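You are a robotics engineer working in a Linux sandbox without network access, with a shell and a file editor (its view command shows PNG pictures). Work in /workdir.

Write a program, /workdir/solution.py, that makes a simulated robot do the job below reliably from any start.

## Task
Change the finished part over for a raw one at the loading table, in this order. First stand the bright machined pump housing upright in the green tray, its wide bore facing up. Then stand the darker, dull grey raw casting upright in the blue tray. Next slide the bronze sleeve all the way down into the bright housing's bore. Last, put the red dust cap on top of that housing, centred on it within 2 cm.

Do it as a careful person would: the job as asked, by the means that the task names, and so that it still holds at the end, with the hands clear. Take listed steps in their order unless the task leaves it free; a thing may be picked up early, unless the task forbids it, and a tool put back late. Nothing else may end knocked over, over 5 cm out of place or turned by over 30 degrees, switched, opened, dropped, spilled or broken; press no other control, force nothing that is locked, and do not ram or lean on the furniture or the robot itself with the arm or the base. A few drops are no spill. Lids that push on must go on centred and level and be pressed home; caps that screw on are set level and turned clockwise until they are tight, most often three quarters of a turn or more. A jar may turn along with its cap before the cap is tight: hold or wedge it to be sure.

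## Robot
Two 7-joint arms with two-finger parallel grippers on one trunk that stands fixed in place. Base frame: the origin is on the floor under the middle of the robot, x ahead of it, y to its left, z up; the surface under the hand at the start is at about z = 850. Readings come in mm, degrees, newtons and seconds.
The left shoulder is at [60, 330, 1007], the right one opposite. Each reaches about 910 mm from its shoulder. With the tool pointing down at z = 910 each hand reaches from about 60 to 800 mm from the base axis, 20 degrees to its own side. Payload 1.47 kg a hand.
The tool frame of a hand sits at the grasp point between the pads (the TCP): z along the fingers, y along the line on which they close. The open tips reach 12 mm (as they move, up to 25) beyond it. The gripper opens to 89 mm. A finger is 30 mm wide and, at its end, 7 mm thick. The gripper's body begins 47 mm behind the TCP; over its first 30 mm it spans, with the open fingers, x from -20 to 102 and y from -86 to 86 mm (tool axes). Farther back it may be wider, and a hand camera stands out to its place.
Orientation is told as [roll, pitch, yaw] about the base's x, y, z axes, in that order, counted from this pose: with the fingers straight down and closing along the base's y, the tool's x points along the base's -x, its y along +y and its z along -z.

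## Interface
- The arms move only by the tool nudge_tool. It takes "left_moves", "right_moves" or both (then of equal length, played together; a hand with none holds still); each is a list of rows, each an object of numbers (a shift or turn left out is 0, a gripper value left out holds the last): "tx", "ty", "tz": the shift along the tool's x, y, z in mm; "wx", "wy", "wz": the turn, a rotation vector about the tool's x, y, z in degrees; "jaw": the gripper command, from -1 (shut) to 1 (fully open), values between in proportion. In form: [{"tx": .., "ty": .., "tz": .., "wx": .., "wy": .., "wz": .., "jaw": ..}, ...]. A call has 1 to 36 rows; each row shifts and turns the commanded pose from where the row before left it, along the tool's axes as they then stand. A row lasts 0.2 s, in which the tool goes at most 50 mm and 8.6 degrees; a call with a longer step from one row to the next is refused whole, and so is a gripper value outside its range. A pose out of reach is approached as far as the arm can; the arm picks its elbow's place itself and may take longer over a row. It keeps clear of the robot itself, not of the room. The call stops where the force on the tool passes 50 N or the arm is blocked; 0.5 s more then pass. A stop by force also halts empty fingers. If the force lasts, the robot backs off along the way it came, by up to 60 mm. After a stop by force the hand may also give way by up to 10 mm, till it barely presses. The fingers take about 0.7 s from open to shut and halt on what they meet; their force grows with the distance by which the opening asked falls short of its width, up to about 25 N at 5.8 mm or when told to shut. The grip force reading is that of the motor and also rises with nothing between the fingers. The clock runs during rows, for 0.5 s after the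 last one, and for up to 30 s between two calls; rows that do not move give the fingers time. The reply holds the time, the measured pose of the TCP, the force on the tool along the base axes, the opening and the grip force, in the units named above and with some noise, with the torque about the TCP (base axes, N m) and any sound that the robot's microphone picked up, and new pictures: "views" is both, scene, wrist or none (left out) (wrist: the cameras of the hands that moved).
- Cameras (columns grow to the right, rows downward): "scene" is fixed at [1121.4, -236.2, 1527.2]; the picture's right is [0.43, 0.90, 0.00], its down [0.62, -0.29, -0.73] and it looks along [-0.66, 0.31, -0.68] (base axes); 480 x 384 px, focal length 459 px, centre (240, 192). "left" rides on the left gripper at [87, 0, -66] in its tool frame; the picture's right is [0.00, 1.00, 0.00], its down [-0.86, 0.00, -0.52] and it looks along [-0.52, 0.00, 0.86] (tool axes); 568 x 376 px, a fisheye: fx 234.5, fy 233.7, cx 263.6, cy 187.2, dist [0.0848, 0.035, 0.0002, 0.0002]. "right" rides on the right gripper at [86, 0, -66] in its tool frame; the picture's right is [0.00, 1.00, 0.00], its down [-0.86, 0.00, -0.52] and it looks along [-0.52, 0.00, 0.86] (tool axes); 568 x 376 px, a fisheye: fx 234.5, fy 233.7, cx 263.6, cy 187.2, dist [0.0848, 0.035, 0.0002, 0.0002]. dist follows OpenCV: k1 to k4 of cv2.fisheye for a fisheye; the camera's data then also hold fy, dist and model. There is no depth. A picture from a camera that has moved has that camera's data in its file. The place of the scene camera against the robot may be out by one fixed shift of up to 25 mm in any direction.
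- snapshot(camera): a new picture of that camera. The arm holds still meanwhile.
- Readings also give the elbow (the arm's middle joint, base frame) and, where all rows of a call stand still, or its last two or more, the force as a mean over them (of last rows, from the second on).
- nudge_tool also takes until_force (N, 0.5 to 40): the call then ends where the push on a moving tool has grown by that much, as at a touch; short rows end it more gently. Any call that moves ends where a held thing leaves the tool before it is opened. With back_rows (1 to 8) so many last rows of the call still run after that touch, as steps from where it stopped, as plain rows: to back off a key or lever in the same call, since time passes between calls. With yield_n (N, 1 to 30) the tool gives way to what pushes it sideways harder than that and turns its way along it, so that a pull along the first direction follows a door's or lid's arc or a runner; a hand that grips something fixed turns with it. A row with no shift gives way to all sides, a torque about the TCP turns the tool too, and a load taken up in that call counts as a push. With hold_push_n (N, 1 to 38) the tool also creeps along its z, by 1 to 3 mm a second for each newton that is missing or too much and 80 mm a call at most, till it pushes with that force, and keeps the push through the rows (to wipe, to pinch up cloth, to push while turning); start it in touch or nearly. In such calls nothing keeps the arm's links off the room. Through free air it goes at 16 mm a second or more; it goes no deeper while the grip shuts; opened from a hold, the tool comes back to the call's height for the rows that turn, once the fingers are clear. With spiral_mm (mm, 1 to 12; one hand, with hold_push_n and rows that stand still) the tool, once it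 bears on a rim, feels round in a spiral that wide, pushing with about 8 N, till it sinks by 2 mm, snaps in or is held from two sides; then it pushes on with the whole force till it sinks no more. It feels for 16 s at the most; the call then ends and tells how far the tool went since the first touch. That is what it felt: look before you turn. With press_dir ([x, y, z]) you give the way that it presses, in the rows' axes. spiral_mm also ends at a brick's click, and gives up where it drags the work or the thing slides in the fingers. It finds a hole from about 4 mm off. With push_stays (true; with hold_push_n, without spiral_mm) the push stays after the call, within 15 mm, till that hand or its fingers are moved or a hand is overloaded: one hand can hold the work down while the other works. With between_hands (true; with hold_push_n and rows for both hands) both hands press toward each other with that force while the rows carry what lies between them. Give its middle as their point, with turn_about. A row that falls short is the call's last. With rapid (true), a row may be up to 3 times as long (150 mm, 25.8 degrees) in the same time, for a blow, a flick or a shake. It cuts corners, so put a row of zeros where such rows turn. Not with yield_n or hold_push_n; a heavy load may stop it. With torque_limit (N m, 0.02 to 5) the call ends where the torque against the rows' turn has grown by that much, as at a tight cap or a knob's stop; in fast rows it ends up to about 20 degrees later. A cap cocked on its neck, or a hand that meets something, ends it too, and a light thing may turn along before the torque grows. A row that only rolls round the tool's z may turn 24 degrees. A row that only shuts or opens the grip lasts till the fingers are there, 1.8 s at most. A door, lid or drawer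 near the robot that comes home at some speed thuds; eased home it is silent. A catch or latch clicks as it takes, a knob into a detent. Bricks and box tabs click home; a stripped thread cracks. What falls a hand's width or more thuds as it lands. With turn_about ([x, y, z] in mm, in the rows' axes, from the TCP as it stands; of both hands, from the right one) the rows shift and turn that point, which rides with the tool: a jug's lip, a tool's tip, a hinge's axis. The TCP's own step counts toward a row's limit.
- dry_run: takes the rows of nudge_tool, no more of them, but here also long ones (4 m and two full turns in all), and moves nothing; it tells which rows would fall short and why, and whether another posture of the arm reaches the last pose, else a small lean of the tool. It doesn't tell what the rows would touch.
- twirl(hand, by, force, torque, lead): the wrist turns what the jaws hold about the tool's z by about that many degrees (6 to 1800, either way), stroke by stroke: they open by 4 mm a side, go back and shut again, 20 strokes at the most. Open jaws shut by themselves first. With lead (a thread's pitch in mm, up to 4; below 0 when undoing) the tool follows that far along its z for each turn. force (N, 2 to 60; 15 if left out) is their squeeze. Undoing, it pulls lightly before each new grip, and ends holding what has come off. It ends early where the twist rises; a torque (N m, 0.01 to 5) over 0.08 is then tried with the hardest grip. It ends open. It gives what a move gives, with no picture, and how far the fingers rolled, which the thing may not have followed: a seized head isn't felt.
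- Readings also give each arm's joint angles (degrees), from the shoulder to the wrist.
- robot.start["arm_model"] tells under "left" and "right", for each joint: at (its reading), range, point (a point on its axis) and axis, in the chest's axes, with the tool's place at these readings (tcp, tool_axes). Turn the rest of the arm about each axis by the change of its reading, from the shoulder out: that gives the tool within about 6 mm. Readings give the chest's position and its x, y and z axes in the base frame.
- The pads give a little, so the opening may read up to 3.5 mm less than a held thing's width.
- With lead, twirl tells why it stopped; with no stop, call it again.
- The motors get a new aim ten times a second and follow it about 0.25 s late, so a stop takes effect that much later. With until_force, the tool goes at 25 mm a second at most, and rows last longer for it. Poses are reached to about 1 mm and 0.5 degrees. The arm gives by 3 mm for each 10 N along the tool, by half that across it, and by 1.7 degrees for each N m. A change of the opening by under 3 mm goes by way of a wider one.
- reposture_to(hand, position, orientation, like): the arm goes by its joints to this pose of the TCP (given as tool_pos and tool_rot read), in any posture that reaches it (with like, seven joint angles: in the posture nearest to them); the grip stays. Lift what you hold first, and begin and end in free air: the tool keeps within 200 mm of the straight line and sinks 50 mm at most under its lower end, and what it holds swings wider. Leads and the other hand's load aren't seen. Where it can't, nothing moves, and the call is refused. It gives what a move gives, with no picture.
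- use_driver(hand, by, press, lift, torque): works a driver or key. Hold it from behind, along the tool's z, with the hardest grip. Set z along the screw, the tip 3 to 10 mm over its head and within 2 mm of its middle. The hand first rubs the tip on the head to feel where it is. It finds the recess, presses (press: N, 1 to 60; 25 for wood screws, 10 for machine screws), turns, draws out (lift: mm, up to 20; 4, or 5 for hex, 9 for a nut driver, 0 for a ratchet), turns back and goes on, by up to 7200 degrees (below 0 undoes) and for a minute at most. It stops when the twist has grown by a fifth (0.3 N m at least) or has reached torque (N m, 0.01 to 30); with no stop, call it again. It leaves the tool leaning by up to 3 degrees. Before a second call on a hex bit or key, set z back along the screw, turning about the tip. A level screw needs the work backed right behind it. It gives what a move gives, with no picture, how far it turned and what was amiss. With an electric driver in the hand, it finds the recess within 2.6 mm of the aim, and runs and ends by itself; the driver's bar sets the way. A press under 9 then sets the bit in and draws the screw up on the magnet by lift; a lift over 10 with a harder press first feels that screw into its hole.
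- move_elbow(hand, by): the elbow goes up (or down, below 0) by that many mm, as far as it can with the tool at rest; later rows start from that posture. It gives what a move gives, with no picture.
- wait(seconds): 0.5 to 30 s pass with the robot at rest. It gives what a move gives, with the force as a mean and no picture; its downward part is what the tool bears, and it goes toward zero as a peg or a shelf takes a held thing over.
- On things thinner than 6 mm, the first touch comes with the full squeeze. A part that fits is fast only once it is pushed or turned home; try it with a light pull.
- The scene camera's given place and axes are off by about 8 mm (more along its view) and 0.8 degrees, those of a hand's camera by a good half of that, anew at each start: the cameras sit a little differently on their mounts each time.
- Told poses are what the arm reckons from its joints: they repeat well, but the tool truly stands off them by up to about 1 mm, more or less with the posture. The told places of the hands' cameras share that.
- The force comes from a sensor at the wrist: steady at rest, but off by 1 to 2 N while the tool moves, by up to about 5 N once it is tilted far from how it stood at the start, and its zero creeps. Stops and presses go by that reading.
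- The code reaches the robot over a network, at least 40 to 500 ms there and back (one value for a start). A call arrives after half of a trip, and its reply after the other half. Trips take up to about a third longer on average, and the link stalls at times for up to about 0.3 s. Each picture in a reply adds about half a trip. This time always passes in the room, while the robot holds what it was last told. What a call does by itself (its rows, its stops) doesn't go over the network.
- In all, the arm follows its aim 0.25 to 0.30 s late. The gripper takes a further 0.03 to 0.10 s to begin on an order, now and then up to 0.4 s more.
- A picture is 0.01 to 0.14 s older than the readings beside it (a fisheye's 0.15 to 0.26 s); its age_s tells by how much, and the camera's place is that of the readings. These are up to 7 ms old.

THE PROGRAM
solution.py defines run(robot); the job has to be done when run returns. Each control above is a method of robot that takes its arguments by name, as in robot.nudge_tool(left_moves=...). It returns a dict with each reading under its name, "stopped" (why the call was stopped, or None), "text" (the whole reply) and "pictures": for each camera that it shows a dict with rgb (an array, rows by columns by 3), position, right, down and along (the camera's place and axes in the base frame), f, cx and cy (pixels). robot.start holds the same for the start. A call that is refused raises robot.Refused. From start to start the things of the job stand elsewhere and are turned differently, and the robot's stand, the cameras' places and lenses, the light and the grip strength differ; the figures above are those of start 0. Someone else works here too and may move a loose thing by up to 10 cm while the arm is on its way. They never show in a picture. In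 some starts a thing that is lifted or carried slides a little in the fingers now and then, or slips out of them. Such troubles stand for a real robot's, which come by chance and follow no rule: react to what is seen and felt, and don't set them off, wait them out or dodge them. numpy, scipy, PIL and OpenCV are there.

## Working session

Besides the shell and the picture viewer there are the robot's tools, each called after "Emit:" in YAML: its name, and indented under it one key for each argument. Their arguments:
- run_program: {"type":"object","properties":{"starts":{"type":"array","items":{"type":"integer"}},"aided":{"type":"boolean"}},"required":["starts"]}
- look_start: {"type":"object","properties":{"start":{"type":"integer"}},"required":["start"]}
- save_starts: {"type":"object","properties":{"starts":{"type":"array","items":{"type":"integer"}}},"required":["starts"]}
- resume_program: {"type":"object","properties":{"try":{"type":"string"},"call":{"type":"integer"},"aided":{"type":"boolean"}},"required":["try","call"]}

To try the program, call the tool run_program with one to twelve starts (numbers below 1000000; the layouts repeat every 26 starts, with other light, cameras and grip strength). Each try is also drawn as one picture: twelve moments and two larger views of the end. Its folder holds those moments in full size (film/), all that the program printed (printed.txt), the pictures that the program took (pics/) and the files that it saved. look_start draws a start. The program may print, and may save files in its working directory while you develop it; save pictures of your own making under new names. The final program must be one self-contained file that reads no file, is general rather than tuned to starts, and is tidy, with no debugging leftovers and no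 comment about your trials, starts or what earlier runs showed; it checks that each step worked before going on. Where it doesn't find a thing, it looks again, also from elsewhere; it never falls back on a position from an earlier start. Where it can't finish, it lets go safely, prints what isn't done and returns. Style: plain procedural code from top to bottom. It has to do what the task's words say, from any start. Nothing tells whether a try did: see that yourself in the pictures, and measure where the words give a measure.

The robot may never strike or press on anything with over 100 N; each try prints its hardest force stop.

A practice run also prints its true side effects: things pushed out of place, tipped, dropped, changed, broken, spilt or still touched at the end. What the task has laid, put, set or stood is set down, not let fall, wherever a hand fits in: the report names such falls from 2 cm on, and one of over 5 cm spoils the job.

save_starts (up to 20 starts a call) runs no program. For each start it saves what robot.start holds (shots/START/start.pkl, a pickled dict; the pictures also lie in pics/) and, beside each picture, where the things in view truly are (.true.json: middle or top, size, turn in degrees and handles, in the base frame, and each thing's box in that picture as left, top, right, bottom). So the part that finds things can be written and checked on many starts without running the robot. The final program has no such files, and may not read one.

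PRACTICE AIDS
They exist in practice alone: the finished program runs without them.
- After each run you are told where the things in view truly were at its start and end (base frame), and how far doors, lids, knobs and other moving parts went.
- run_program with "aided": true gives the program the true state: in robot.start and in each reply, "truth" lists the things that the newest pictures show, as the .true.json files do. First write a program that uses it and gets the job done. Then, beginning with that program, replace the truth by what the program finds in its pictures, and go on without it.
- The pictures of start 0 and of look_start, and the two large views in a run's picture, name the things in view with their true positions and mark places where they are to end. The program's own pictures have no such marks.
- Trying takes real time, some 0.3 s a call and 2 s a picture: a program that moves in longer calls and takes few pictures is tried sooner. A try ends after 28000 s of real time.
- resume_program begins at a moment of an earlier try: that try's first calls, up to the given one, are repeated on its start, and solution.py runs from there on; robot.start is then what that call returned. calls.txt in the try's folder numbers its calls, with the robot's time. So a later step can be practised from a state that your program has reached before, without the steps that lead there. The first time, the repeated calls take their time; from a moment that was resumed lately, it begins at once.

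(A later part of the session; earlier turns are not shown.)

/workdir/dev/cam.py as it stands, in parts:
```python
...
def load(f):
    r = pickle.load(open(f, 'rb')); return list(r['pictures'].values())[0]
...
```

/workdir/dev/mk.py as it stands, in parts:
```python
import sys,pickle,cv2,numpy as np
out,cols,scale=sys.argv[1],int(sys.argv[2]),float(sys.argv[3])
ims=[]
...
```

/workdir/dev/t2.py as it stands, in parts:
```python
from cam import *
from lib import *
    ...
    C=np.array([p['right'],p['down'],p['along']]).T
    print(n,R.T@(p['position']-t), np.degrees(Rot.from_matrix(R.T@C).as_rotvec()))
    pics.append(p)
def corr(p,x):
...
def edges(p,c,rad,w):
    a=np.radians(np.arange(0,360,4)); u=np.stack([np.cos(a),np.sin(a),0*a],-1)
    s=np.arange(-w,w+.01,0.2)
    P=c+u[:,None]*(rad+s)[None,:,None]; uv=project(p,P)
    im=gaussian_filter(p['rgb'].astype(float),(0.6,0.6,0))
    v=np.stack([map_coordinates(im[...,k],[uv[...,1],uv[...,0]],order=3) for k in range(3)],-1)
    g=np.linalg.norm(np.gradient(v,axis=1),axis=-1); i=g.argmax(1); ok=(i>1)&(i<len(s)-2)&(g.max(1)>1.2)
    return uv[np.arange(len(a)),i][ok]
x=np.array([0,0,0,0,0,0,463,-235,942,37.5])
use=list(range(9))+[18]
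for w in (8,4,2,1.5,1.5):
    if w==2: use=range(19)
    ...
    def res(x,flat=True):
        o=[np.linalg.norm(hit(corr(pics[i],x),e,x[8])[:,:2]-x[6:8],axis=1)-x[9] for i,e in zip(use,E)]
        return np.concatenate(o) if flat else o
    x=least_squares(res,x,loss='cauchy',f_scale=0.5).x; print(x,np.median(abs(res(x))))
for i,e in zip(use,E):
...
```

View /workdir/dev/a.png

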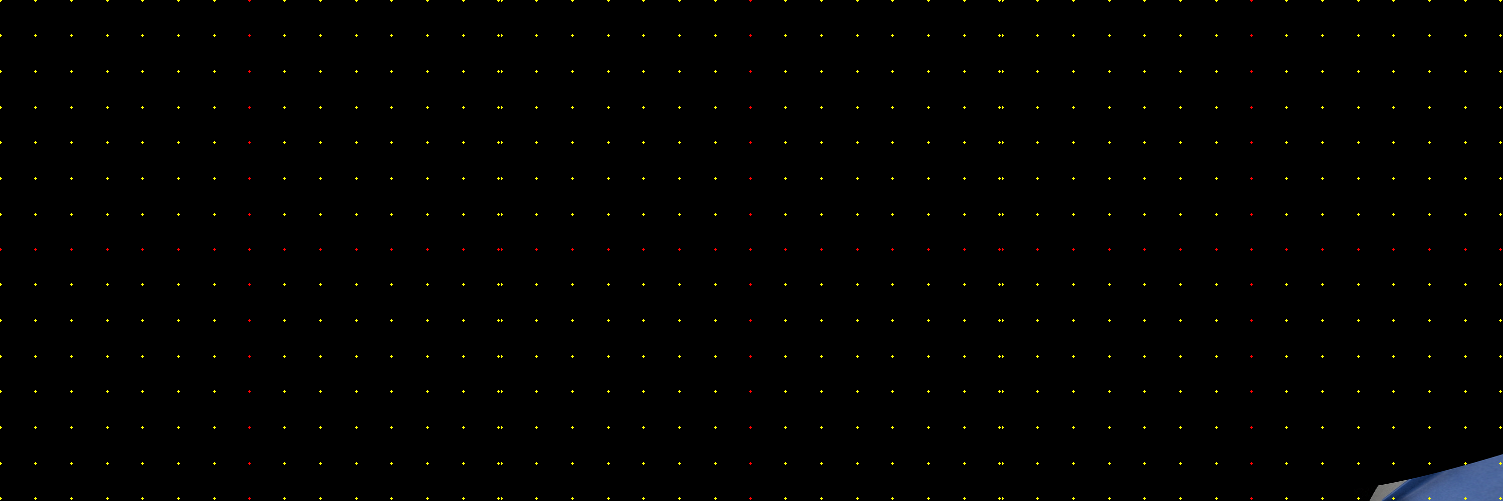

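```bash
cd /workdir/dev; python3 - <<'E'
s=open('t2.py').read()
s=s.replace("    print(n,R.T@(p['position']-t), np.degrees(Rot.from_matrix(R.T@C).as_rotvec()))\n","    if len(sys.argv)>1: p['position']=t+R@[86.2,0,-65.5]\n")
s=s.replace("from cam import *","import sys\nfrom cam import *")
s=s.replace("return np.concatenate(o) if flat else o","return np.concatenate(o+[x[:3]/10,x[3:6],[(x[8]-942)*2,(x[9]-37.5)*2]])")
s=s.replace("for w in (8,4,2,1.5,1.5):","for w in (7,4,3,2,1.5,1.5):")
s=s.replace("x=least_squares(res,x,loss='cauchy',f_scale=0.5).x","x=least_squares(res,x,loss='soft_l1',f_scale=0.3).x")
open('t2.py','w').write(s)
E
python3 t2.py | tail -21; python3 t2.py 1 | tail -21
```

```text
[   0.34   16.26  187.73    0.3     0.09   -0.03  463.8  -234.71  941.99
    0.68] 0.05544376502388171
v0 0 [0.   0.   0.68] nan
v1 0 [0.   0.   0.68] nan
v2 0 [0.   0.   0.68] nan
v3 0 [0.   0.   0.68] nan
v4 0 [0.   0.   0.68] nan
v5 0 [0.   0.   0.68] nan
v6 0 [0.   0.   0.68] nan
v7 0 [0.   0.   0.68] nan
v8 0 [0.   0.   0.68] nan
w0 70 [  569.32 -1813.18  1900.69] 0.01
w1 63 [-0.49  0.04  0.28] 0.02
w2 51 [446.04 154.75 472.17] 0.01
w3 37 [ 0.5  -0.16  0.36] 0.0
w4 50 [-0.34 -0.58  0.06] 0.02
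w5 72 [-89.19  16.74  91.6 ] 0.0
w6 56 [ 0.45 -0.01  0.1 ] 0.01
w7 48 [-218.38 -340.06  404.64] 0.01
w8 71 [-0.69  0.02  0.02] 0.01
top 0 [0.   0.   0.68] nan
[  -0.55   16.54  188.16    1.69    0.12   -0.02  463.07 -234.97  942.
    0.84] 0.048174840128409946
v0 0 [0.   0.   0.84] nan
v1 0 [0.   0.   0.84] nan
v2 0 [0.   0.   0.84] nan
v3 0 [0.   0.   0.84] nan
v4 0 [0.   0.   0.84] nan
v5 0 [0.   0.   0.84] nan
v6 0 [0.   0.   0.84] nan
v7 0 [0.   0.   0.84] nan
v8 0 [0.   0.   0.84] nan
w0 80 [197.33 314.71 372.31] 0.01
w1 45 [0.09 0.66 0.06] 0.02
w2 63 [0.77 0.22 0.01] 0.0
w3 61 [0.19 0.7  0.06] 0.0
w4 57 [-0.63  0.76  0.03] 0.01
w5 68 [ 747.29 -230.25  782.74] 0.02
w6 55 [894.9  133.41 905.53] 0.03
w7 61 [369.48 239.13 440.61] 0.01
w8 68 [ 0.89 -0.44  0.07] 0.02
top 0 [0.   0.   0.84] nan
numpy/_core/fromnumeric.py:3860: RuntimeWarning: Mean of empty slice.
  return _methods._mean(a, axis=axis, dtype=dtype,
numpy/_core/_methods.py:144: RuntimeWarning: invalid value encountered in scalar divide
  ret = ret.dtype.type(ret / rcount)
numpy/_core/fromnumeric.py:3860: RuntimeWarning: Mean of empty slice.
  return _methods._mean(a, axis=axis, dtype=dtype,
numpy/_core/_methods.py:144: RuntimeWarning: invalid value encountered in scalar divide
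  ret = ret.dtype.type(ret / rcount)
```

View /workdir/dev/a.png

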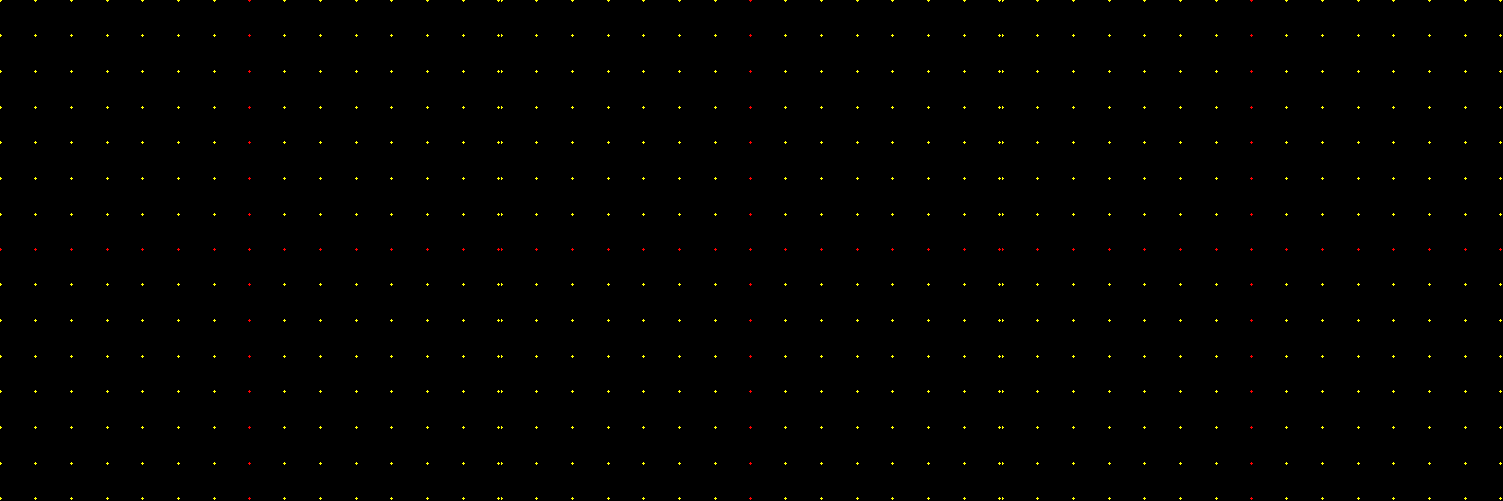

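```bash
cd /workdir/dev; cat > p_head.py <<'E'
"""Change the finished pump housing over for a raw casting, then fit its sleeve and dust cap.

Lengths are in mm, angles in degrees, forces in N, all in the base frame unless said otherwise.
A hand's attitude is (heading, lean, roll): the heading is where the tool's x axis (the camera's
side) points, the lean tips the fingers toward that side, and the roll is about that axis.
"""
import cv2
import numpy as np
from scipy.optimize import least_squares
from scipy.spatial.transform import Rotation

TABLE = 850.0
TRAY_FLOOR = TABLE + 4
TRAY_RIM = TABLE + 35
TRAY_HALF = np.array([142.5, 150.0])
TRAY_WALL = 8.0

# rim: height of the round face that is looked for; circles: radii of its edges;
# spread: radius that holds the whole thing, bosses included.
THINGS = {
    'housing': dict(rim=88.0, height=88.0, circles=(37.5, 48.0), spread=64.0),
    'casting': dict(rim=88.0, height=88.0, circles=(34.2, 48.0), spread=64.0),
    'sleeve': dict(rim=54.0, height=54.0, circles=(32.7, 37.0), spread=37.0),
    'cap': dict(rim=11.0, height=32.0, circles=(44.0,), spread=44.0),
}
UP = np.array([0.0, 0.0, 1.0])


def wrap(angle):
    return (angle + 180.0) % 360.0 - 180.0


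def unit(angle):
    angle = np.radians(angle)
    return np.stack([np.cos(angle), np.sin(angle), np.zeros_like(angle)], -1)


def bearing(vector):
    return np.degrees(np.arctan2(vector[1], vector[0]))


def flat(vector):
    return float(np.hypot(vector[0], vector[1]))


def at_height(point, z):
    return np.array([point[0], point[1], z], float)


def turned(rotation_vector):
    return Rotation.from_rotvec(rotation_vector, degrees=True).as_matrix()
E
cat > p_see.py <<'E'


# ---------------------------------------------------------------- pictures

def project(view, points):
    """Pixels at which a hand camera's view shows these points."""
    local = (np.asarray(points, float) - view['position']) @ view['axes']
    off_axis = np.hypot(local[..., 0], local[..., 1]) + 1e-9
    angle = np.arctan2(off_axis, local[..., 2])
    bent = angle * np.polyval([*view['dist'][::-1], 1.0], angle * angle) / off_axis
    return view['centre'] + view['focal'] * local[..., :2] * bent[..., None]


def sample(image, pixels):
    pixels = np.asarray(pixels, np.float32)
    rows = pixels.reshape(-1, pixels.shape[-2], 2)
    values = cv2.remap(image, rows[..., 0], rows[..., 1], cv2.INTER_LINEAR,
                       borderMode=cv2.BORDER_REPLICATE)
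    return values.reshape(pixels.shape[:-1] + image.shape[2:])


def clear_of_hand(view, pixels):
    """Which pixels lie inside the picture and are not covered by the camera's own hand."""
    rows, columns = view['free'].shape
    inside = (pixels > 2).all(-1) & (pixels[..., 0] < columns - 3) & (pixels[..., 1] < rows - 3)
    return inside & (sample(view['free'], pixels) > 0.99)


def tip_reach(opening):
    """How far the fingertips stand beyond the TCP; their links swing forward as they shut."""
    return np.sqrt(55.0 ** 2 - (opening / 2 - 9.0) ** 2) - 30.0


def free_pixels(view, tcp, axes, opening):
    """Mask of the picture that is 0 where fingers, gripper or the lens's dark edge are."""
    free = np.zeros(view['rgb'].shape[:2], np.uint8)
    cv2.circle(free, tuple(int(c) for c in view['centre']), int(1.25 * view['focal'][0]), 1, -1)
    tip, inner = tip_reach(opening), opening / 2 - 2
    for side in (-1, 1):
        pad = [(tip + 2, inner, inner + 12), (tip - 30, inner, inner + 18)]
        links = [(tip - 30, inner, inner + 18), (-50, min(inner, 10), 86)]
        for ends in (pad, links):
            corners = np.array([(x, side * y, z) for z, *span in ends for y in span for x in (-18, 18)])
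            pixels = project(view, tcp + corners @ axes.T)
            cv2.fillConvexPoly(free, cv2.convexHull(pixels.astype(np.int32)), 0)
    free[int(project(view, tcp + axes @ [32.0, 0.0, -45.0])[1]):] = 0
    return free.astype(np.float32)


def white_balanced(rgb):
    """The picture as floats, with the colour cast taken out by its bright grey parts."""
    image = rgb.astype(np.float32)
    pixels = image[::3, ::3].reshape(-1, 3)
    high, low = pixels.max(1), pixels.min(1)
    grey = pixels[(low > 60) & (high < 250) & (high - low < 0.3 * high)]
    if len(grey) > 200:
        image /= np.median(grey / grey.mean(1, keepdims=True), axis=0).astype(np.float32)
    return image


def colour_of(name, image):
    """Mask of the pixels that have the named colour."""
    red, green, blue = np.moveaxis(image + 4.0, -1, 0)
    if name == 'blue':
        return (blue > 1.5 * red) & (blue > 1.2 * green) & (blue > 30)
    if name == 'green':
        return (green > 1.3 * red) & (green > 1.15 * blue) & (green > 25)
    if name == 'cap':
        return (red > 1.6 * green) & (green < 1.35 * blue) & (red > 45)
    if name == 'sleeve':
        return (red > 1.45 * blue) & (green > 1.15 * blue) & (red > 1.03 * green) & (red < 2.3 * green)
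    return np.maximum.reduce([red, green, blue]) < 1.35 * np.minimum.reduce([red, green, blue])


def plan_view(view, middle, half, step):
    """The picture redrawn on the level plane through middle: image, seen mask and points."""
    ticks = np.arange(-half, half + step / 2, step)
    x, y = np.meshgrid(middle[0] + ticks, middle[1] + ticks)
    points = np.stack([x, y, np.full_like(x, middle[2])], -1)
    pixels = project(view, points)
    return sample(view['image'], pixels), clear_of_hand(view, pixels), points


def ring_kernel(radius, size, harmonic):
    y, x = np.mgrid[-size:size + 1, -size:size + 1]
    weight = np.exp(-0.5 * ((np.hypot(x, y) - radius) / 0.6) ** 2)
    return weight * np.exp(1j * harmonic * np.arctan2(y, x)) / weight.sum()


def ring_scores(view, name, middle, half, step):
    """For each point of a level plane, how well the thing's round face fits with its centre there."""
    image, seen, points = plan_view(view, middle, half + 50, step)
    shade = np.sqrt(cv2.GaussianBlur(image, (0, 0), 0.7) + 4)
    gx, gy = (cv2.Sobel(shade, cv2.CV_32F, *order, scale=1 / 8) for order in ((1, 0), (0, 1)))
    strength = (gx * gx + gy * gy).sum(-1) + (0.12 * step) ** 2
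    field = ((gx + 1j * gy) ** 2).sum(-1) / strength * seen
    circles = THINGS[name]['circles']
    size = int(circles[-1] / step) + 3
    fits = []
    for radius in circles:
        kernel = ring_kernel(radius / step, size, 2)
        fits.append(cv2.filter2D(field.real.astype(np.float32), -1, kernel.real)
                    + cv2.filter2D(field.imag.astype(np.float32), -1, kernel.imag))
    face = np.mean(circles) if len(circles) > 1 else 0.75 * circles[0]
    colour = cv2.filter2D((colour_of(name, image) & seen).astype(np.float32), -1,
                          ring_kernel(face / step, size, 0).real)
    scores = (np.mean(fits, 0) + np.min(fits, 0)) / 2 * np.clip(colour / 0.6, 0, 1)
    scores[np.abs(points - middle).max(-1) > half] = 0
    return scores, points


def best_ring(view, name, middle, half, step):
    scores, points = ring_scores(view, name, middle, half, step)
    best = np.unravel_index(scores.argmax(), scores.shape)
    return float(scores[best]), points[best]
E
cat > tv.py <<'E'
import pickle, json, sys, time
exec(open('p_head.py').read()); exec(open('p_see.py').read())
np.set_printoptions(suppress=True, precision=2)
R0 = np.diag([-1.0, 1.0, -1.0])
def mkview(p, rd, hand):
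    tcp = np.array(rd[hand + '_tool_pos']); R = Rotation.from_euler('xyz', rd[hand + '_tool_rot'], degrees=True).as_matrix() @ R0
    v = dict(rgb=p['rgb'], image=white_balanced(p['rgb']), position=tcp + R @ [86.3, 0, -65.7], axes=np.array([p['right'], p['down'], p['along']]).T, dist=list(p['dist']), centre=np.array([p['cx'], p['cy']]), focal=np.array([p['f'], p['fy']]))
    v['free'] = free_pixels(v, tcp, R, rd[hand + '_opening'])
    return v
FULL = {'housing': 'machined pump housing', 'casting': 'raw casting', 'sleeve': 'bronze sleeve', 'cap': 'dust cap'}
def truth(s):
    th = {}
    for c in ['scene', 'right', 'left']:
        for t in json.load(open(f'../shots/{s}/pics/000_{c}.true.json'))['things']: th[t['name']] = t
    return th
E
cat > t3.py <<'E'
from tv import *
for s in range(26):
    st = pickle.load(open(f'../shots/{s}/start.pkl', 'rb')); th = truth(s); out = '%2d' % s
    for h in ('left', 'right'):
        v = mkview(st['pictures'][h], st, h); out += ' |'
        for n in THINGS:
            c = np.array(th[FULL[n]]['centre']) + ([3, 1, 0] if n in ('housing', 'casting') else 0)
            sc, P = ring_scores(v, n, np.array([550, 0, th[FULL[n]]['foot_top_z'][0] + THINGS[n]['rim']]), 480, 1.5)
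            near = np.hypot(*(P - c)[..., :2].T).T < 25
            out += ' %s %.2f/%.2f' % (n[:3], sc[near].max(), sc[~near].max())
    print(out)
E
time python3 t3.py
```

```text
 0 | hou 0.35/0.43 cas 0.48/0.40 sle 0.83/0.28 cap 0.98/0.31 | hou 0.83/0.56 cas 0.63/0.53 sle 0.86/0.25 cap 0.94/0.30
 1 | hou 0.88/0.51 cas 0.68/0.82 sle 0.80/0.29 cap 0.96/0.28 | hou 0.85/0.57 cas 0.62/0.61 sle 0.89/0.17 cap 0.95/0.21
 2 | hou 0.58/0.50 cas 0.64/0.59 sle 0.85/0.26 cap 0.97/0.24 | hou 0.75/0.41 cas 0.54/0.67 sle 0.87/0.12 cap 0.96/0.29
 3 | hou 0.80/0.52 cas 0.71/0.76 sle 0.82/0.32 cap 0.97/0.26 | hou 0.84/0.59 cas 0.65/0.58 sle 0.86/0.33 cap 0.94/0.28
 4 | hou 0.30/0.59 cas 0.73/0.47 sle 0.87/0.28 cap 0.97/0.22 | hou 0.86/0.50 cas 0.22/0.77 sle 0.91/0.22 cap 0.92/0.24
 5 | hou 0.17/0.54 cas 0.70/0.47 sle 0.85/0.43 cap 0.98/0.27 | hou 0.79/0.49 cas 0.54/0.68 sle 0.85/0.26 cap 0.94/0.24
 6 | hou 0.58/0.53 cas 0.71/0.54 sle 0.91/0.34 cap 0.97/0.24 | hou 0.85/0.43 cas 0.47/0.85 sle 0.91/0.24 cap 0.94/0.39
 7 | hou 0.86/0.53 cas 0.73/0.84 sle 0.80/0.21 cap 0.98/0.15 | hou 0.81/0.40 cas 0.50/0.59 sle 0.89/0.16 cap 0.94/0.20
 8 | hou 0.58/0.44 cas 0.44/0.59 sle 0.87/0.26 cap 0.97/0.19 | hou 0.81/0.53 cas 0.59/0.68 sle 0.65/0.16 cap 0.94/0.35
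 9 | hou 0.84/0.58 cas 0.76/0.69 sle 0.86/0.30 cap 0.98/0.15 | hou 0.76/0.48 cas 0.58/0.74 sle 0.93/0.23 cap 0.94/0.51
10 | hou 0.72/0.43 cas 0.53/0.72 sle 0.86/0.28 cap 0.97/0.16 | hou 0.81/0.53 cas 0.60/0.79 sle 0.90/0.25 cap 0.93/0.40
11 | hou 0.57/0.30 cas 0.16/0.55 sle 0.86/0.23 cap 0.98/0.15 | hou 0.83/0.44 cas 0.57/0.53 sle 0.89/0.25 cap 0.95/0.27
12 | hou 0.89/0.51 cas 0.75/0.73 sle 0.90/0.32 cap 0.98/0.25 | hou 0.82/0.55 cas 0.61/0.61 sle 0.86/0.35 cap 0.95/0.33
13 | hou 0.62/0.54 cas 0.56/0.69 sle 0.78/0.30 cap 0.95/0.19 | hou 0.84/0.52 cas 0.60/0.61 sle 0.91/0.29 cap 0.95/0.39
14 | hou 0.84/0.44 cas 0.59/0.81 sle 0.89/0.37 cap 0.98/0.26 | hou 0.81/0.53 cas 0.58/0.50 sle 0.92/0.27 cap 0.93/0.30
15 | hou 0.87/0.58 cas 0.74/0.58 sle 0.07/0.25 cap 0.96/0.24 | hou 0.82/0.52 cas 0.60/0.70 sle 0.90/0.27 cap 0.93/0.41
16 | hou 0.00/0.66 cas 0.71/0.42 sle 0.85/0.39 cap 0.95/0.26 | hou 0.76/0.40 cas 0.39/0.76 sle 0.85/0.51 cap 0.11/0.14
17 | hou 0.00/0.44 cas 0.55/0.34 sle 0.77/0.30 cap 0.96/0.19 | hou 0.85/0.54 cas 0.58/0.64 sle 0.90/0.31 cap 0.93/0.25
18 | hou 0.75/0.43 cas 0.46/0.79 sle 0.23/0.36 cap 0.97/0.22 | hou 0.81/0.52 cas 0.49/0.67 sle 0.89/0.26 cap 0.93/0.31
19 | hou 0.74/0.59 cas 0.77/0.53 sle 0.90/0.31 cap 0.98/0.19 | hou 0.86/0.50 cas 0.55/0.57 sle 0.87/0.27 cap 0.95/0.26
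20 | hou 0.02/0.56 cas 0.66/0.38 sle 0.86/0.36 cap 0.96/0.21 | hou 0.39/0.40 cas 0.41/0.40 sle 0.84/0.37 cap 0.42/0.31
21 | hou 0.86/0.47 cas 0.77/0.79 sle 0.80/0.28 cap 0.97/0.18 | hou 0.73/0.43 cas 0.54/0.71 sle 0.84/0.18 cap 0.92/0.61
22 | hou 0.02/0.42 cas 0.52/0.38 sle 0.81/0.36 cap 0.96/0.19 | hou 0.84/0.53 cas 0.58/0.60 sle 0.86/0.32 cap 0.95/0.26
23 | hou 0.49/0.61 cas 0.69/0.49 sle 0.89/0.28 cap 0.96/0.23 | hou 0.83/0.34 cas 0.04/0.82 sle 0.81/0.32 cap 0.13/0.15
24 | hou 0.81/0.70 cas 0.76/0.70 sle 0.89/0.42 cap 0.98/0.22 | hou 0.79/0.46 cas 0.57/0.59 sle 0.58/0.24 cap 0.94/0.20
25 | hou 0.59/0.50 cas 0.66/0.60 sle 0.87/0.32 cap 0.96/0.29 | hou 0.76/0.34 cas 0.15/0.77 sle 0.90/0.33 cap 0.95/0.26
real	0m40.590s
user	0m39.726s
sys	0m1.225s
```

```bash
cd /workdir/dev; cat >> p_see.py <<'E'


def mounted(view, mount):
    """The view with its camera's place and axes put right by a shift and a turn of the mount."""
    position, axes = view['told']
    return dict(view, position=position + axes @ mount[:3], axes=axes @ turned(mount[3:]))


def upright_frame(axis):
    """The smallest turn that brings the vertical onto this axis."""
    across = np.cross(UP, axis)
    sine = np.linalg.norm(across)
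    return turned(across / max(sine, 1e-9) * np.degrees(np.arctan2(sine, axis[2])))


def circle_points(centre, frame, radius, depth, bearings):
    return centre + (np.reshape(radius, (-1, 1)) * unit(bearings) - np.reshape(depth, (-1, 1)) * UP) @ frame.T


def trace_edges(view, points, onward, span):
    """Find the edge across each point of an outline: its pixel, its normal and whether it shows."""
    pixels = project(view, points)
    tangent = project(view, onward) - pixels
    normal = tangent[:, ::-1] * [1, -1] / (np.linalg.norm(tangent, axis=1, keepdims=True) + 1e-9)
    steps = np.arange(-span - 1, span + 1.01, 0.25)
    profile = sample(view['smooth'], pixels[:, None] + steps[:, None] * normal[:, None])
    slope = np.linalg.norm(profile[:, 4:] - profile[:, :-4], axis=-1)
    peak = np.clip(slope.argmax(1), 2, slope.shape[1] - 3)
    before, top, after = (slope[np.arange(len(peak)), peak + k] for k in (-2, 0, 2))
    shift = steps[peak + 2] + 0.25 * np.clip((after - before) / (2 * top - before - after + 1e-6), -1, 1)
    shows = (top >= slope.max(1)) & (top > 7) & (np.abs(shift) < span) & clear_of_hand(view, pixels)
    return pixels + shift[:, None] * normal, normal, shows


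def face_outline(name):
    """Radius, depth and bearing of points on the edges of a thing's round face."""
    bearings = np.arange(0.0, 360.0, 4.0)
    circles = THINGS[name]['circles']
    return (np.repeat(circles, len(bearings)), np.zeros(len(circles) * len(bearings)),
            np.tile(bearings, len(circles)))


def robust(misses, scale=0.35):
    """Pixel misses with the large ones flattened, so that stray edges have little say."""
    return np.sign(misses) * scale * np.sqrt(np.log1p((misses / scale) ** 2))


def fit_face(views, outline, centre, axis=UP, play=(50.0, 0.01, 0.01), spans=(2.5, 1.5, 1.2)):
    """Fit a round outline to the views' edges.

    play tells how far it may move sideways, along its axis and in tilt. Gives the centre, the
    axis and the share of the outline in view that lies on an edge.
    """
    radius, depth, bearings = outline
    frame = upright_frame(axis)
    ring = np.unique(radius, return_inverse=True)[1]
    slack = np.array([play[0], play[0], play[1], play[2], play[2]] + [0.15] * (ring.max() + 1))

    def model(x, ahead=0.0):
        return circle_points(centre + frame @ x[:3], frame @ turned([x[3], x[4], 0.0]),
                             radius + x[5:][ring], depth, bearings + ahead)

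    def misses(x, traces):
        points = model(x)
        return np.concatenate([((project(view, points) - pixels) * normal).sum(1)[shows]
                               for view, (pixels, normal, shows) in zip(views, traces)])

    x, traces = np.zeros(len(slack)), []
    for span in spans:
        traces = [trace_edges(view, model(x), model(x, 0.5), span) for view in views]
        x = least_squares(lambda x: np.append(robust(misses(x, traces)), 0.5 * x / slack), x,
                          x_scale=np.minimum(slack, 1.0), max_nfev=25).x
    in_view = sum(clear_of_hand(view, project(view, model(x))).sum() for view in views)
    share = (np.abs(misses(x, traces)) < 0.6).sum() / max(in_view, 0.4 * len(radius) * len(views))
    return centre + frame @ x[:3], frame @ turned([x[3], x[4], 0.0]) @ UP, float(share)


def fit_mount(views, name, centres, level):
    """The mount's error that makes one thing's face agree in all views, and the worst view's miss."""
    outline = face_outline(name)
    radius, depth, bearings = outline
    ring = np.unique(radius, return_inverse=True)[1]
    traces = [trace_edges(view, circle_points(centre, np.eye(3), *outline),
                          circle_points(centre, np.eye(3), radius, depth, bearings + 0.5), 1.2)
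              for view, centre in zip(views, centres)]
    guess = np.concatenate([np.zeros(6), at_height(np.mean(centres, 0), level), np.zeros(ring.max() + 1)])
    slack = np.array([4, 4, 4, 0.5, 0.5, 0.5, 50, 50, 0.2] + [0.15] * (ring.max() + 1))

    def misses(x):
        points = circle_points(x[6:9], np.eye(3), radius + x[9:][ring], depth, bearings)
        return [((project(mounted(view, x[:6]), points) - pixels) * normal).sum(1)[shows]
                for view, (pixels, normal, shows) in zip(views, traces)]

    x = guess
    for scale in (10.0, 2.0, 0.5):
        x = least_squares(lambda x: np.append(robust(np.concatenate(misses(x)), scale), 2 * (x - guess) / slack),
                          x, max_nfev=30).x
    return x[:6], max(float(np.median(np.abs(miss))) for miss in misses(x))
E
cat > tv.py <<'E'
import pickle, json, sys, time
exec(open('p_head.py').read()); exec(open('p_see.py').read())
np.set_printoptions(suppress=True, precision=2)
R0 = np.diag([-1.0, 1.0, -1.0])
def mkview(p, rd, hand):
    tcp = np.array(rd[hand + '_tool_pos']); R = Rotation.from_euler('xyz', rd[hand + '_tool_rot'], degrees=True).as_matrix() @ R0
    v = dict(rgb=p['rgb'], image=white_balanced(p['rgb']), told=(tcp + R @ [86.3, 0, -65.7], np.array([p['right'], p['down'], p['along']]).T), dist=list(p['dist']), centre=np.array([p['cx'], p['cy']]), focal=np.array([p['f'], p['fy']]))
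    v = mounted(v, np.zeros(6)); v['smooth'] = cv2.GaussianBlur(v['image'], (0, 0), 0.7)
    v['free'] = free_pixels(v, tcp, R, rd[hand + '_opening'])
    return v
FULL = {'housing': 'machined pump housing', 'casting': 'raw casting', 'sleeve': 'bronze sleeve', 'cap': 'dust cap'}
def truth(s):
    th = {}
    for c in ['scene', 'right', 'left']:
        for t in json.load(open(f'../shots/{s}/pics/000_{c}.true.json'))['things']: th[t['name']] = t
    return th
E
cat > t4.py <<'E'
from tv import *
D='../runs/004_start21/'
names=['v%d'%i for i in range(9)]+['w%d'%i for i in range(9)]+['top']
V=[]
for n in names:
    r=pickle.load(open(D+n+'.pkl','rb')); V.append(mkview(r['pictures']['right'],r['readings'],'right'))
H=np.array([463.,-235,942])
def cen(V):
    C=[]
    for v in V:
        s,c=best_ring(v,'housing',H,30,1.0); c,a,q=fit_face([v],face_outline('housing'),c,play=(50,8,.01)); C.append(c)
    return C
t=time.time(); C=cen(V); print(time.time()-t); 
for use in (range(19),(1,4,7),(1,4,7,18),(1,4,7,13,10)):
    m,w=fit_mount([V[i] for i in use],'housing',[C[i] for i in use],942); print(m,w)
    if len(use)==19: M=m
    o=[]
    for n,v in zip(names,V):
        c,a,q=fit_face([mounted(v,m)],face_outline('housing'),H); o.append([*(c-H)[:2],q])
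    print(np.array(o).T)
V=[mounted(v,M) for v in V]
c,a,q=fit_face(V,face_outline('housing'),H,play=(50,5,5)); print(c,a,q)
# unwrap the side at two radii
rows=[]
for rad in (48,60):
    b,z=np.meshgrid(np.arange(-180,180,0.25),np.arange(0,70,0.25)); P=c+rad*unit(b)-z[...,None]*UP
    best=np.full(b.shape,-9.); out=np.zeros(b.shape+(3,))
    for v in V[9:18]:
        w=unit(b)@(v['position']-c)/np.linalg.norm((v['position']-c)[:2]); im=sample(v['image'],project(v,P)); out[w>best]=im[w>best]; best=np.maximum(best,w)
    out=np.clip(out*1.8,0,255).astype(np.uint8)[:,:,::-1].copy()
    for x in range(0,360,10):
        for y in range(0,70,10): cv2.circle(out,(x*4,y*4),1 if x%90 else 2,(0,255,255),-1)
    rows.append(out)
top=cv2.resize(np.clip(plan_view(V[18],c,70,0.28)[0],0,255).astype(np.uint8)[::-1,:,::-1],(501,501))
rows.append(np.pad(top,((0,0),(0,1440-501),(0,0))))
cv2.imwrite('a.png',np.vstack(rows))
E
python3 t4.py
```

```text
1.1979289054870605
[  1.59  -3.48 -14.96   0.08   0.48   0.23] 6.666862648656791
[[-0.23 -0.25 -0.17 -0.2  -0.18 -0.27 -0.02 -0.21 -0.   -0.65 -0.31  0.14
  -0.1   0.1  -0.18 -0.26 -0.08  0.42 -0.06]
 [-0.11 -0.22 -0.24  0.18 -0.09 -0.16 -0.19 -0.34 -0.1  -0.35 -0.22 -0.28
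  -0.17  0.01 -0.39 -0.57 -0.44  0.01 -0.06]
 [ 0.83  0.83  0.88  0.86  0.83  0.83  0.86  0.86  0.87  0.88  0.89  0.89
   0.87  0.86  0.88  0.89  0.87  0.87  0.85]]
[  2.57  -3.77 -14.37  -0.03   0.12   0.  ] 0.7164547128431583
[[-0.2  -0.28 -0.24 -0.29 -0.24 -0.28  0.03 -0.13  0.06 -0.41 -0.02  0.26
  -0.13 -0.08 -0.44 -0.5  -0.13  0.52 -0.1 ]
 [-0.18 -0.3  -0.25  0.19 -0.05 -0.08 -0.14 -0.31 -0.13 -0.49 -0.15 -0.09
   0.08  0.17 -0.32 -0.68 -0.71 -0.27 -0.03]
 [ 0.83  0.85  0.87  0.86  0.85  0.84  0.86  0.84  0.87  0.87  0.89  0.89
   0.88  0.83  0.87  0.88  0.86  0.87  0.86]]
[  2.68  -3.87 -14.4   -0.06   0.1   -0.  ] 5.0458564731726625
[[-0.22 -0.26 -0.19 -0.24 -0.19 -0.26  0.   -0.19  0.   -0.46 -0.06  0.23
  -0.12 -0.05 -0.39 -0.46 -0.12  0.5  -0.05]
 [-0.13 -0.25 -0.22  0.19 -0.09 -0.14 -0.19 -0.33 -0.13 -0.45 -0.2  -0.13
   0.03  0.14 -0.32 -0.64 -0.65 -0.24 -0.07]
 [ 0.84  0.84  0.87  0.86  0.85  0.86  0.86  0.85  0.87  0.86  0.89  0.88
   0.89  0.83  0.87  0.89  0.86  0.87  0.85]]
[  2.12  -3.7  -14.74  -0.02   0.32   0.2 ] 0.3752119460398175
[[-0.14 -0.17 -0.12 -0.22 -0.25 -0.34 -0.08 -0.23  0.04 -0.44 -0.19  0.09
  -0.26 -0.09 -0.33 -0.28  0.03  0.6  -0.09]
 [-0.09 -0.25 -0.29  0.1  -0.15 -0.17 -0.13 -0.25 -0.02 -0.26 -0.05 -0.09
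  -0.05  0.01 -0.51 -0.76 -0.63 -0.08 -0.11]
 [ 0.83  0.86  0.86  0.86  0.84  0.83  0.87  0.86  0.87  0.86  0.89  0.89
   0.87  0.85  0.88  0.89  0.86  0.87  0.86]]
[ 462.84 -235.15  942.  ] [0. 0. 1.] 0.856140350877193
```

View /workdir/dev/a.png

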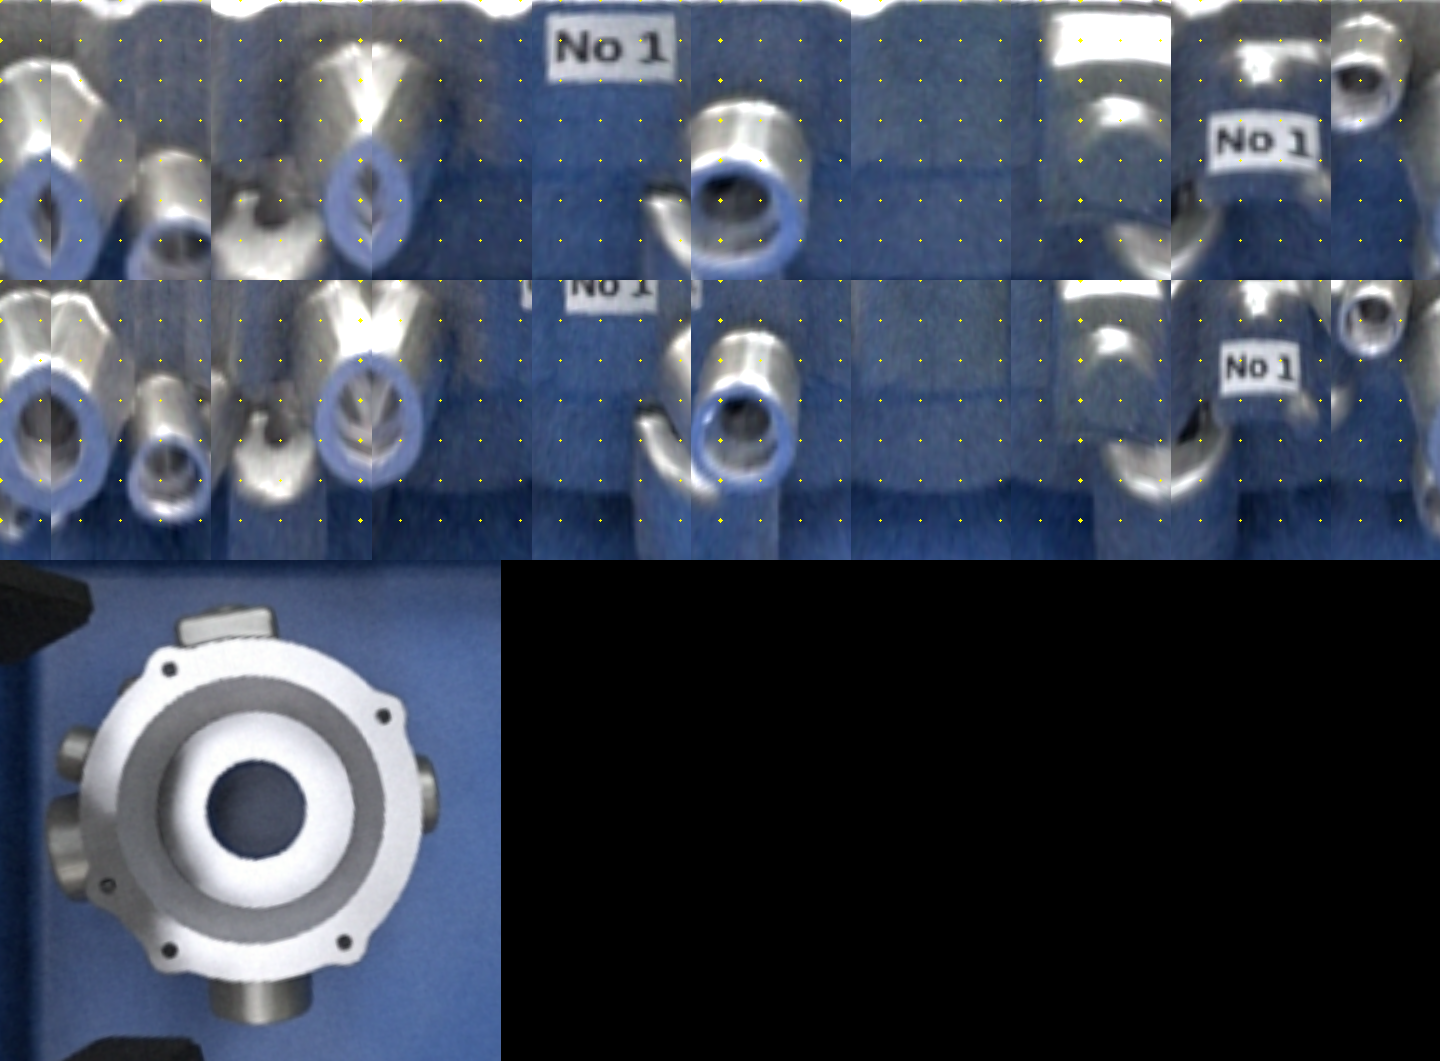

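```bash
cd /workdir/dev; cat > p_move.py <<'E'


# ---------------------------------------------------------------- arms

def axes_of(attitude):
    heading, lean, roll = attitude
    return Rotation.from_euler('ZYX', [heading, -lean, roll], degrees=True).as_matrix() @ np.diag([1.0, -1, -1])


def attitude_of(axes):
    heading, pitch, roll = Rotation.from_matrix(axes @ np.diag([1.0, -1, -1])).as_euler('ZYX', degrees=True)
    return np.array([heading, -pitch, roll])


def reading(cell, hand, name):
    return np.array(cell['reply'][hand + '_' + name], float)


def pose_in(reply, hand):
    turn = Rotation.from_euler('xyz', reply[hand + '_tool_rot'], degrees=True).as_matrix()
    return np.array(reply[hand + '_tool_pos'], float), turn @ np.diag([-1.0, 1, -1])


def tool(cell, hand):
    """The TCP and the tool's axes as last read."""
    return pose_in(cell['reply'], hand)


def outward(hand, point):
    """Bearing of a point from a shoulder: the heading at which the wrist is in mid travel."""
    return bearing(point - SHOULDER[hand])


def reach_to_spare(hand, tcp, axes):
    """How far a pose lies inside the arm's easy range; below 0 it is out of it."""
    along = axes[:, 2]
    flange = tcp - 247.0 * along - SHOULDER[hand]
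    offset = flange - (flange @ along) * along
    stretch = np.linalg.norm(flange - 76.0 * offset / np.linalg.norm(offset))
    twist = abs(wrap(bearing(axes[:, 0]) - bearing(flange)))
    return min(643.0 - stretch, stretch - 200.0, 4 * (150.0 - twist))


def nudge(cell, hand, rows, **options):
    """Play rows of any number; gives why they were stopped, or None."""
    for first in range(0, len(rows), 36):
        cell['reply'] = cell['robot'].nudge_tool(**{hand + '_moves': rows[first:first + 36]}, **options)
        if cell['reply']['stopped']:
            return cell['reply']['stopped']
    return None


def move(cell, hand, poses, pace=40.0, jaw=None, **options):
    """Go through (tcp, axes) poses at pace mm a row, with a soft start and end."""
    knots = []
    for tcp, axes in [tool(cell, hand)] + list(poses):
        attitude = attitude_of(axes)
        attitude[0] = outward(hand, tcp) + wrap(attitude[0] - outward(hand, tcp))
        knots.append(np.append(tcp, attitude))
    knots = np.array(knots)
    legs = np.diff(knots, axis=0)
    durations = np.maximum(np.linalg.norm(legs[:, :3], axis=1) / pace, np.abs(legs[:, 3:]).sum(1) / 8.0)
    times = np.append(0.0, np.cumsum(durations + 1e-6))
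    speeds = np.ones(int(np.ceil(times[-1])))
    if len(speeds) > 2 and 'until_force' not in options:
        speeds = np.concatenate([[0.3, 0.7], speeds[2:], [0.7, 0.3]])
    ticks = np.append(0.0, np.cumsum(speeds)) * times[-1] / speeds.sum()
    track = np.array([np.interp(ticks, times, column) for column in knots.T]).T
    rows = []
    for here, there in zip(track, track[1:]):
        axes = axes_of(here[3:])
        turn = Rotation.from_matrix(axes.T @ axes_of(there[3:])).as_rotvec(degrees=True)
        rows.append(dict(zip(('tx', 'ty', 'tz', 'wx', 'wy', 'wz'),
                             map(float, [*(axes.T @ (there - here)[:3]), *turn]))))
    if jaw is not None:
        rows[0]['jaw'] = jaw_for(jaw)
    return nudge(cell, hand, rows, **options)


def jaw_for(opening):
    return float(np.clip(opening / 44.5 - 1.0, -1.0, 1.0))


def set_jaw(cell, hand, opening):
    """Open or shut the fingers; gives the opening at which they came to rest."""
    nudge(cell, hand, [{'jaw': jaw_for(opening)}, {'tz': 0.0}])
    return float(reading(cell, hand, 'opening'))


def settle(cell, hand, tcp, axes, within=0.5):
    """Trim the pose by small steps till it reads as asked."""
    for _ in range(4):
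        now, now_axes = tool(cell, hand)
        turn = Rotation.from_matrix(now_axes.T @ axes).as_rotvec(degrees=True)
        if np.linalg.norm(now - tcp) < within and np.linalg.norm(turn) < within:
            return
        if move(cell, hand, [(tcp, axes)], pace=10.0):
            return


def travel(cell, hand, tcp, axes, jaw=None):
    """Take an empty hand to a pose by way of a height that clears everything on the table."""
    park(cell, OTHER[hand])
    go_over(cell, hand, tcp, axes, jaw)


def go_over(cell, hand, tcp, axes, jaw=None):
    now, now_axes = tool(cell, hand)
    poses = [(at_height(now, max(now[2], CLEAR)), now_axes), (at_height(tcp, max(tcp[2], CLEAR)), axes), (tcp, axes)]
    stopped = move(cell, hand, poses, jaw=jaw)
    if stopped:
        print('%s arm: %s' % (hand, stopped))
        move(cell, hand, [(tool(cell, hand)[0] + 30 * UP, tool(cell, hand)[1])])


def park(cell, hand):
    """Put a hand beside its shoulder, off the table and out of the other's way."""
    side = np.sign(SHOULDER[hand][1])
    tcp = at_height(SHOULDER[hand] + 330 * unit(45.0 * side), TABLE + 270)
    if np.linalg.norm(tool(cell, hand)[0] - tcp) > 40:
        go_over(cell, hand, tcp, axes_of([45.0 * side, 0, 0]))


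def view_in(cell, reply, hand):
    """A hand camera's picture in a reply, with all that is needed to measure in it."""
    picture = reply['pictures'][hand]
    tcp, axes = pose_in(reply, hand)
    image = white_balanced(picture['rgb'])
    view = dict(hand=hand, image=image, smooth=cv2.GaussianBlur(image, (0, 0), 0.7),
                dist=list(picture['dist']), centre=np.array([picture['cx'], picture['cy']]),
                focal=np.array([picture['f'], picture['fy']]),
                told=(tcp + axes @ CAMERA, np.array([picture[k] for k in ('right', 'down', 'along')]).T))
    view = mounted(view, cell['mount'].get(hand, np.zeros(6)))
    view['free'] = free_pixels(view, tcp, axes, reply[hand + '_opening'])
    return view


def look(cell, hand):
    nudge(cell, hand, [{'tz': 0.0}], views='wrist')
    return view_in(cell, cell['reply'], hand)


def viewpoint(hand, target, distance, swing=0.0, leans=(0, 10, 20, 30), aside=0.0):
    """A pose within reach from which the camera looks at the target, or None."""
    for lean in leans:
        axes = axes_of([outward(hand, target) + swing, lean, 0])
        tcp = target - axes @ (CAMERA + distance * SIGHT + [0, aside, 0])
        if reach_to_spare(hand, tcp, axes) > 5:
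            return tcp, axes
    return None
E
python3 - <<'E'
s=open('p_head.py').read()
s=s.replace("UP = np.array([0.0, 0.0, 1.0])\n","""
SHOULDER = {'left': np.array([60.0, 330.0, 1007.0]), 'right': np.array([60.0, -330.0, 1007.0])}
OTHER = {'left': 'right', 'right': 'left'}
CAMERA = np.array([86.3, 0.0, -65.7])
SIGHT = np.array([-0.45, 0.0, 0.893])
CLEAR = TABLE + 160
UP = np.array([0.0, 0.0, 1.0])
""")
open('p_head.py','w').write(s)
s=open('p_see.py').read()
s=s.replace("view['rgb'].shape[:2]","view['image'].shape[:2]")
open('p_see.py','w').write(s)
E
cat > p_log.py <<'E'


import pickle as _pk, time as _tm
np.set_printoptions(suppress=True, precision=1, linewidth=200)
_N = [0]
class _Spy:
    def __init__(self, robot): self._r = robot; self.start = robot.start; self.Refused = robot.Refused; self.n = 0
    def __getattr__(self, name):
        def call(**kw):
            r = getattr(self._r, name)(**kw); self.n += 1
            import sys
            f = sys._getframe(1); st = []
            while f and f.f_code.co_name != 'run': st.append(f.f_code.co_name); f = f.f_back
            tag = '<'.join(s for s in st if s not in ('nudge', '<lambda>', '<genexpr>'))[:60]
            h = 'left' if 'left_moves' in kw or kw.get('hand') == 'left' else 'right'
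            if 'clock' in r:
                p, R = pose_in(r, h)
                open('trace.txt', 'a').write('%d t%.0f %s %s %s %s F%s M%s op%.1f/%.0f el%.0f J%s %s\n' % (self.n, r['clock'], tag, h[0], p, attitude_of(R), r[h + '_contact_force'], r[h + '_moment'], r[h + '_opening'], r[h + '_finger_force'], r[h + '_elbow'][2], np.round(r[h + '_joint angles']).astype(int), ' '.join(l for l in r['text'].split('\n') if ': ' not in l[:26] and 'allow a turn' not in l or 'sound' in l or 'stopped' in l)))
            if r.get('pictures'):
                _pk.dump(dict(r, tag=tag), open('v%03d.pkl' % self.n, 'wb'))
                for t in r.get('truth', []):
                    if t['name'] in ('machined pump housing', 'raw casting', 'bronze sleeve', 'dust cap', 'parts tray'):
                        key = t['name'] + (str(round(t['centre'][1] / 200)) if 'tray' in t['name'] else ''); val = (t['centre'], t.get('yaw'), t.get('tilt'))
                        if _SEEN.get(key) != val: _SEEN[key] = val; open('trace.txt', 'a').write('      TRUE %s %s\n' % (t['name'], val))
            return r
        return call
_SEEN = {}
_run = run
def run(robot):
    _run(_Spy(robot))
E
cat > p_collect.py <<'E'


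def run(robot):
    cell = dict(robot=robot, reply=robot.start, mount={})
    T = {t['name']: np.array(t.get('centre', t.get('top')), float) for t in robot.start['truth']}
    trays = sorted((np.array(t['centre'], float) for t in robot.start['truth'] if t['name'] == 'parts tray'), key=lambda c: c[1])
    for hand, side, tray, part, thing in (('right', -1, trays[0], 'machined pump housing', 'bronze sleeve'), ('left', 1, trays[-1], 'raw casting', 'dust cap')):
        travel(cell, hand, *viewpoint(hand, np.array([520, 130 * side, TABLE]), 420, leans=(20,)))
        look(cell, hand)
        c = at_height(T[thing], TABLE + (54 if 'sleeve' in thing else 11))
        for d, swing, aside in ((190, 100, 30), (190, 0, -30), (190, -100, 0), (300, -60, 110), (300, 40, -110)):
            travel(cell, hand, *viewpoint(hand, c, d, swing, aside=aside)); look(cell, hand)
        for d, swing, leans in ((150, 0, (20, 10, 0)), (150, 90, (0, 10))):
            travel(cell, hand, *viewpoint(hand, c, d, swing, leans)); look(cell, hand)
        travel(cell, hand, *viewpoint(hand, at_height(tray, TRAY_RIM) - 50 * unit(outward(hand, tray)), 300, leans=(25, 32, 40))); look(cell, hand)
        c = at_height(T[part], 942)
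        travel(cell, hand, *viewpoint(hand, c, 160, 0, (25, 32))); look(cell, hand)
        v = viewpoint(hand, c, 160, 50, (10, 20, 30))
        if v: travel(cell, hand, *v); look(cell, hand)
E
cat p_head.py p_see.py p_move.py p_collect.py p_log.py > ../solution.py
```

```text
(no output)
```

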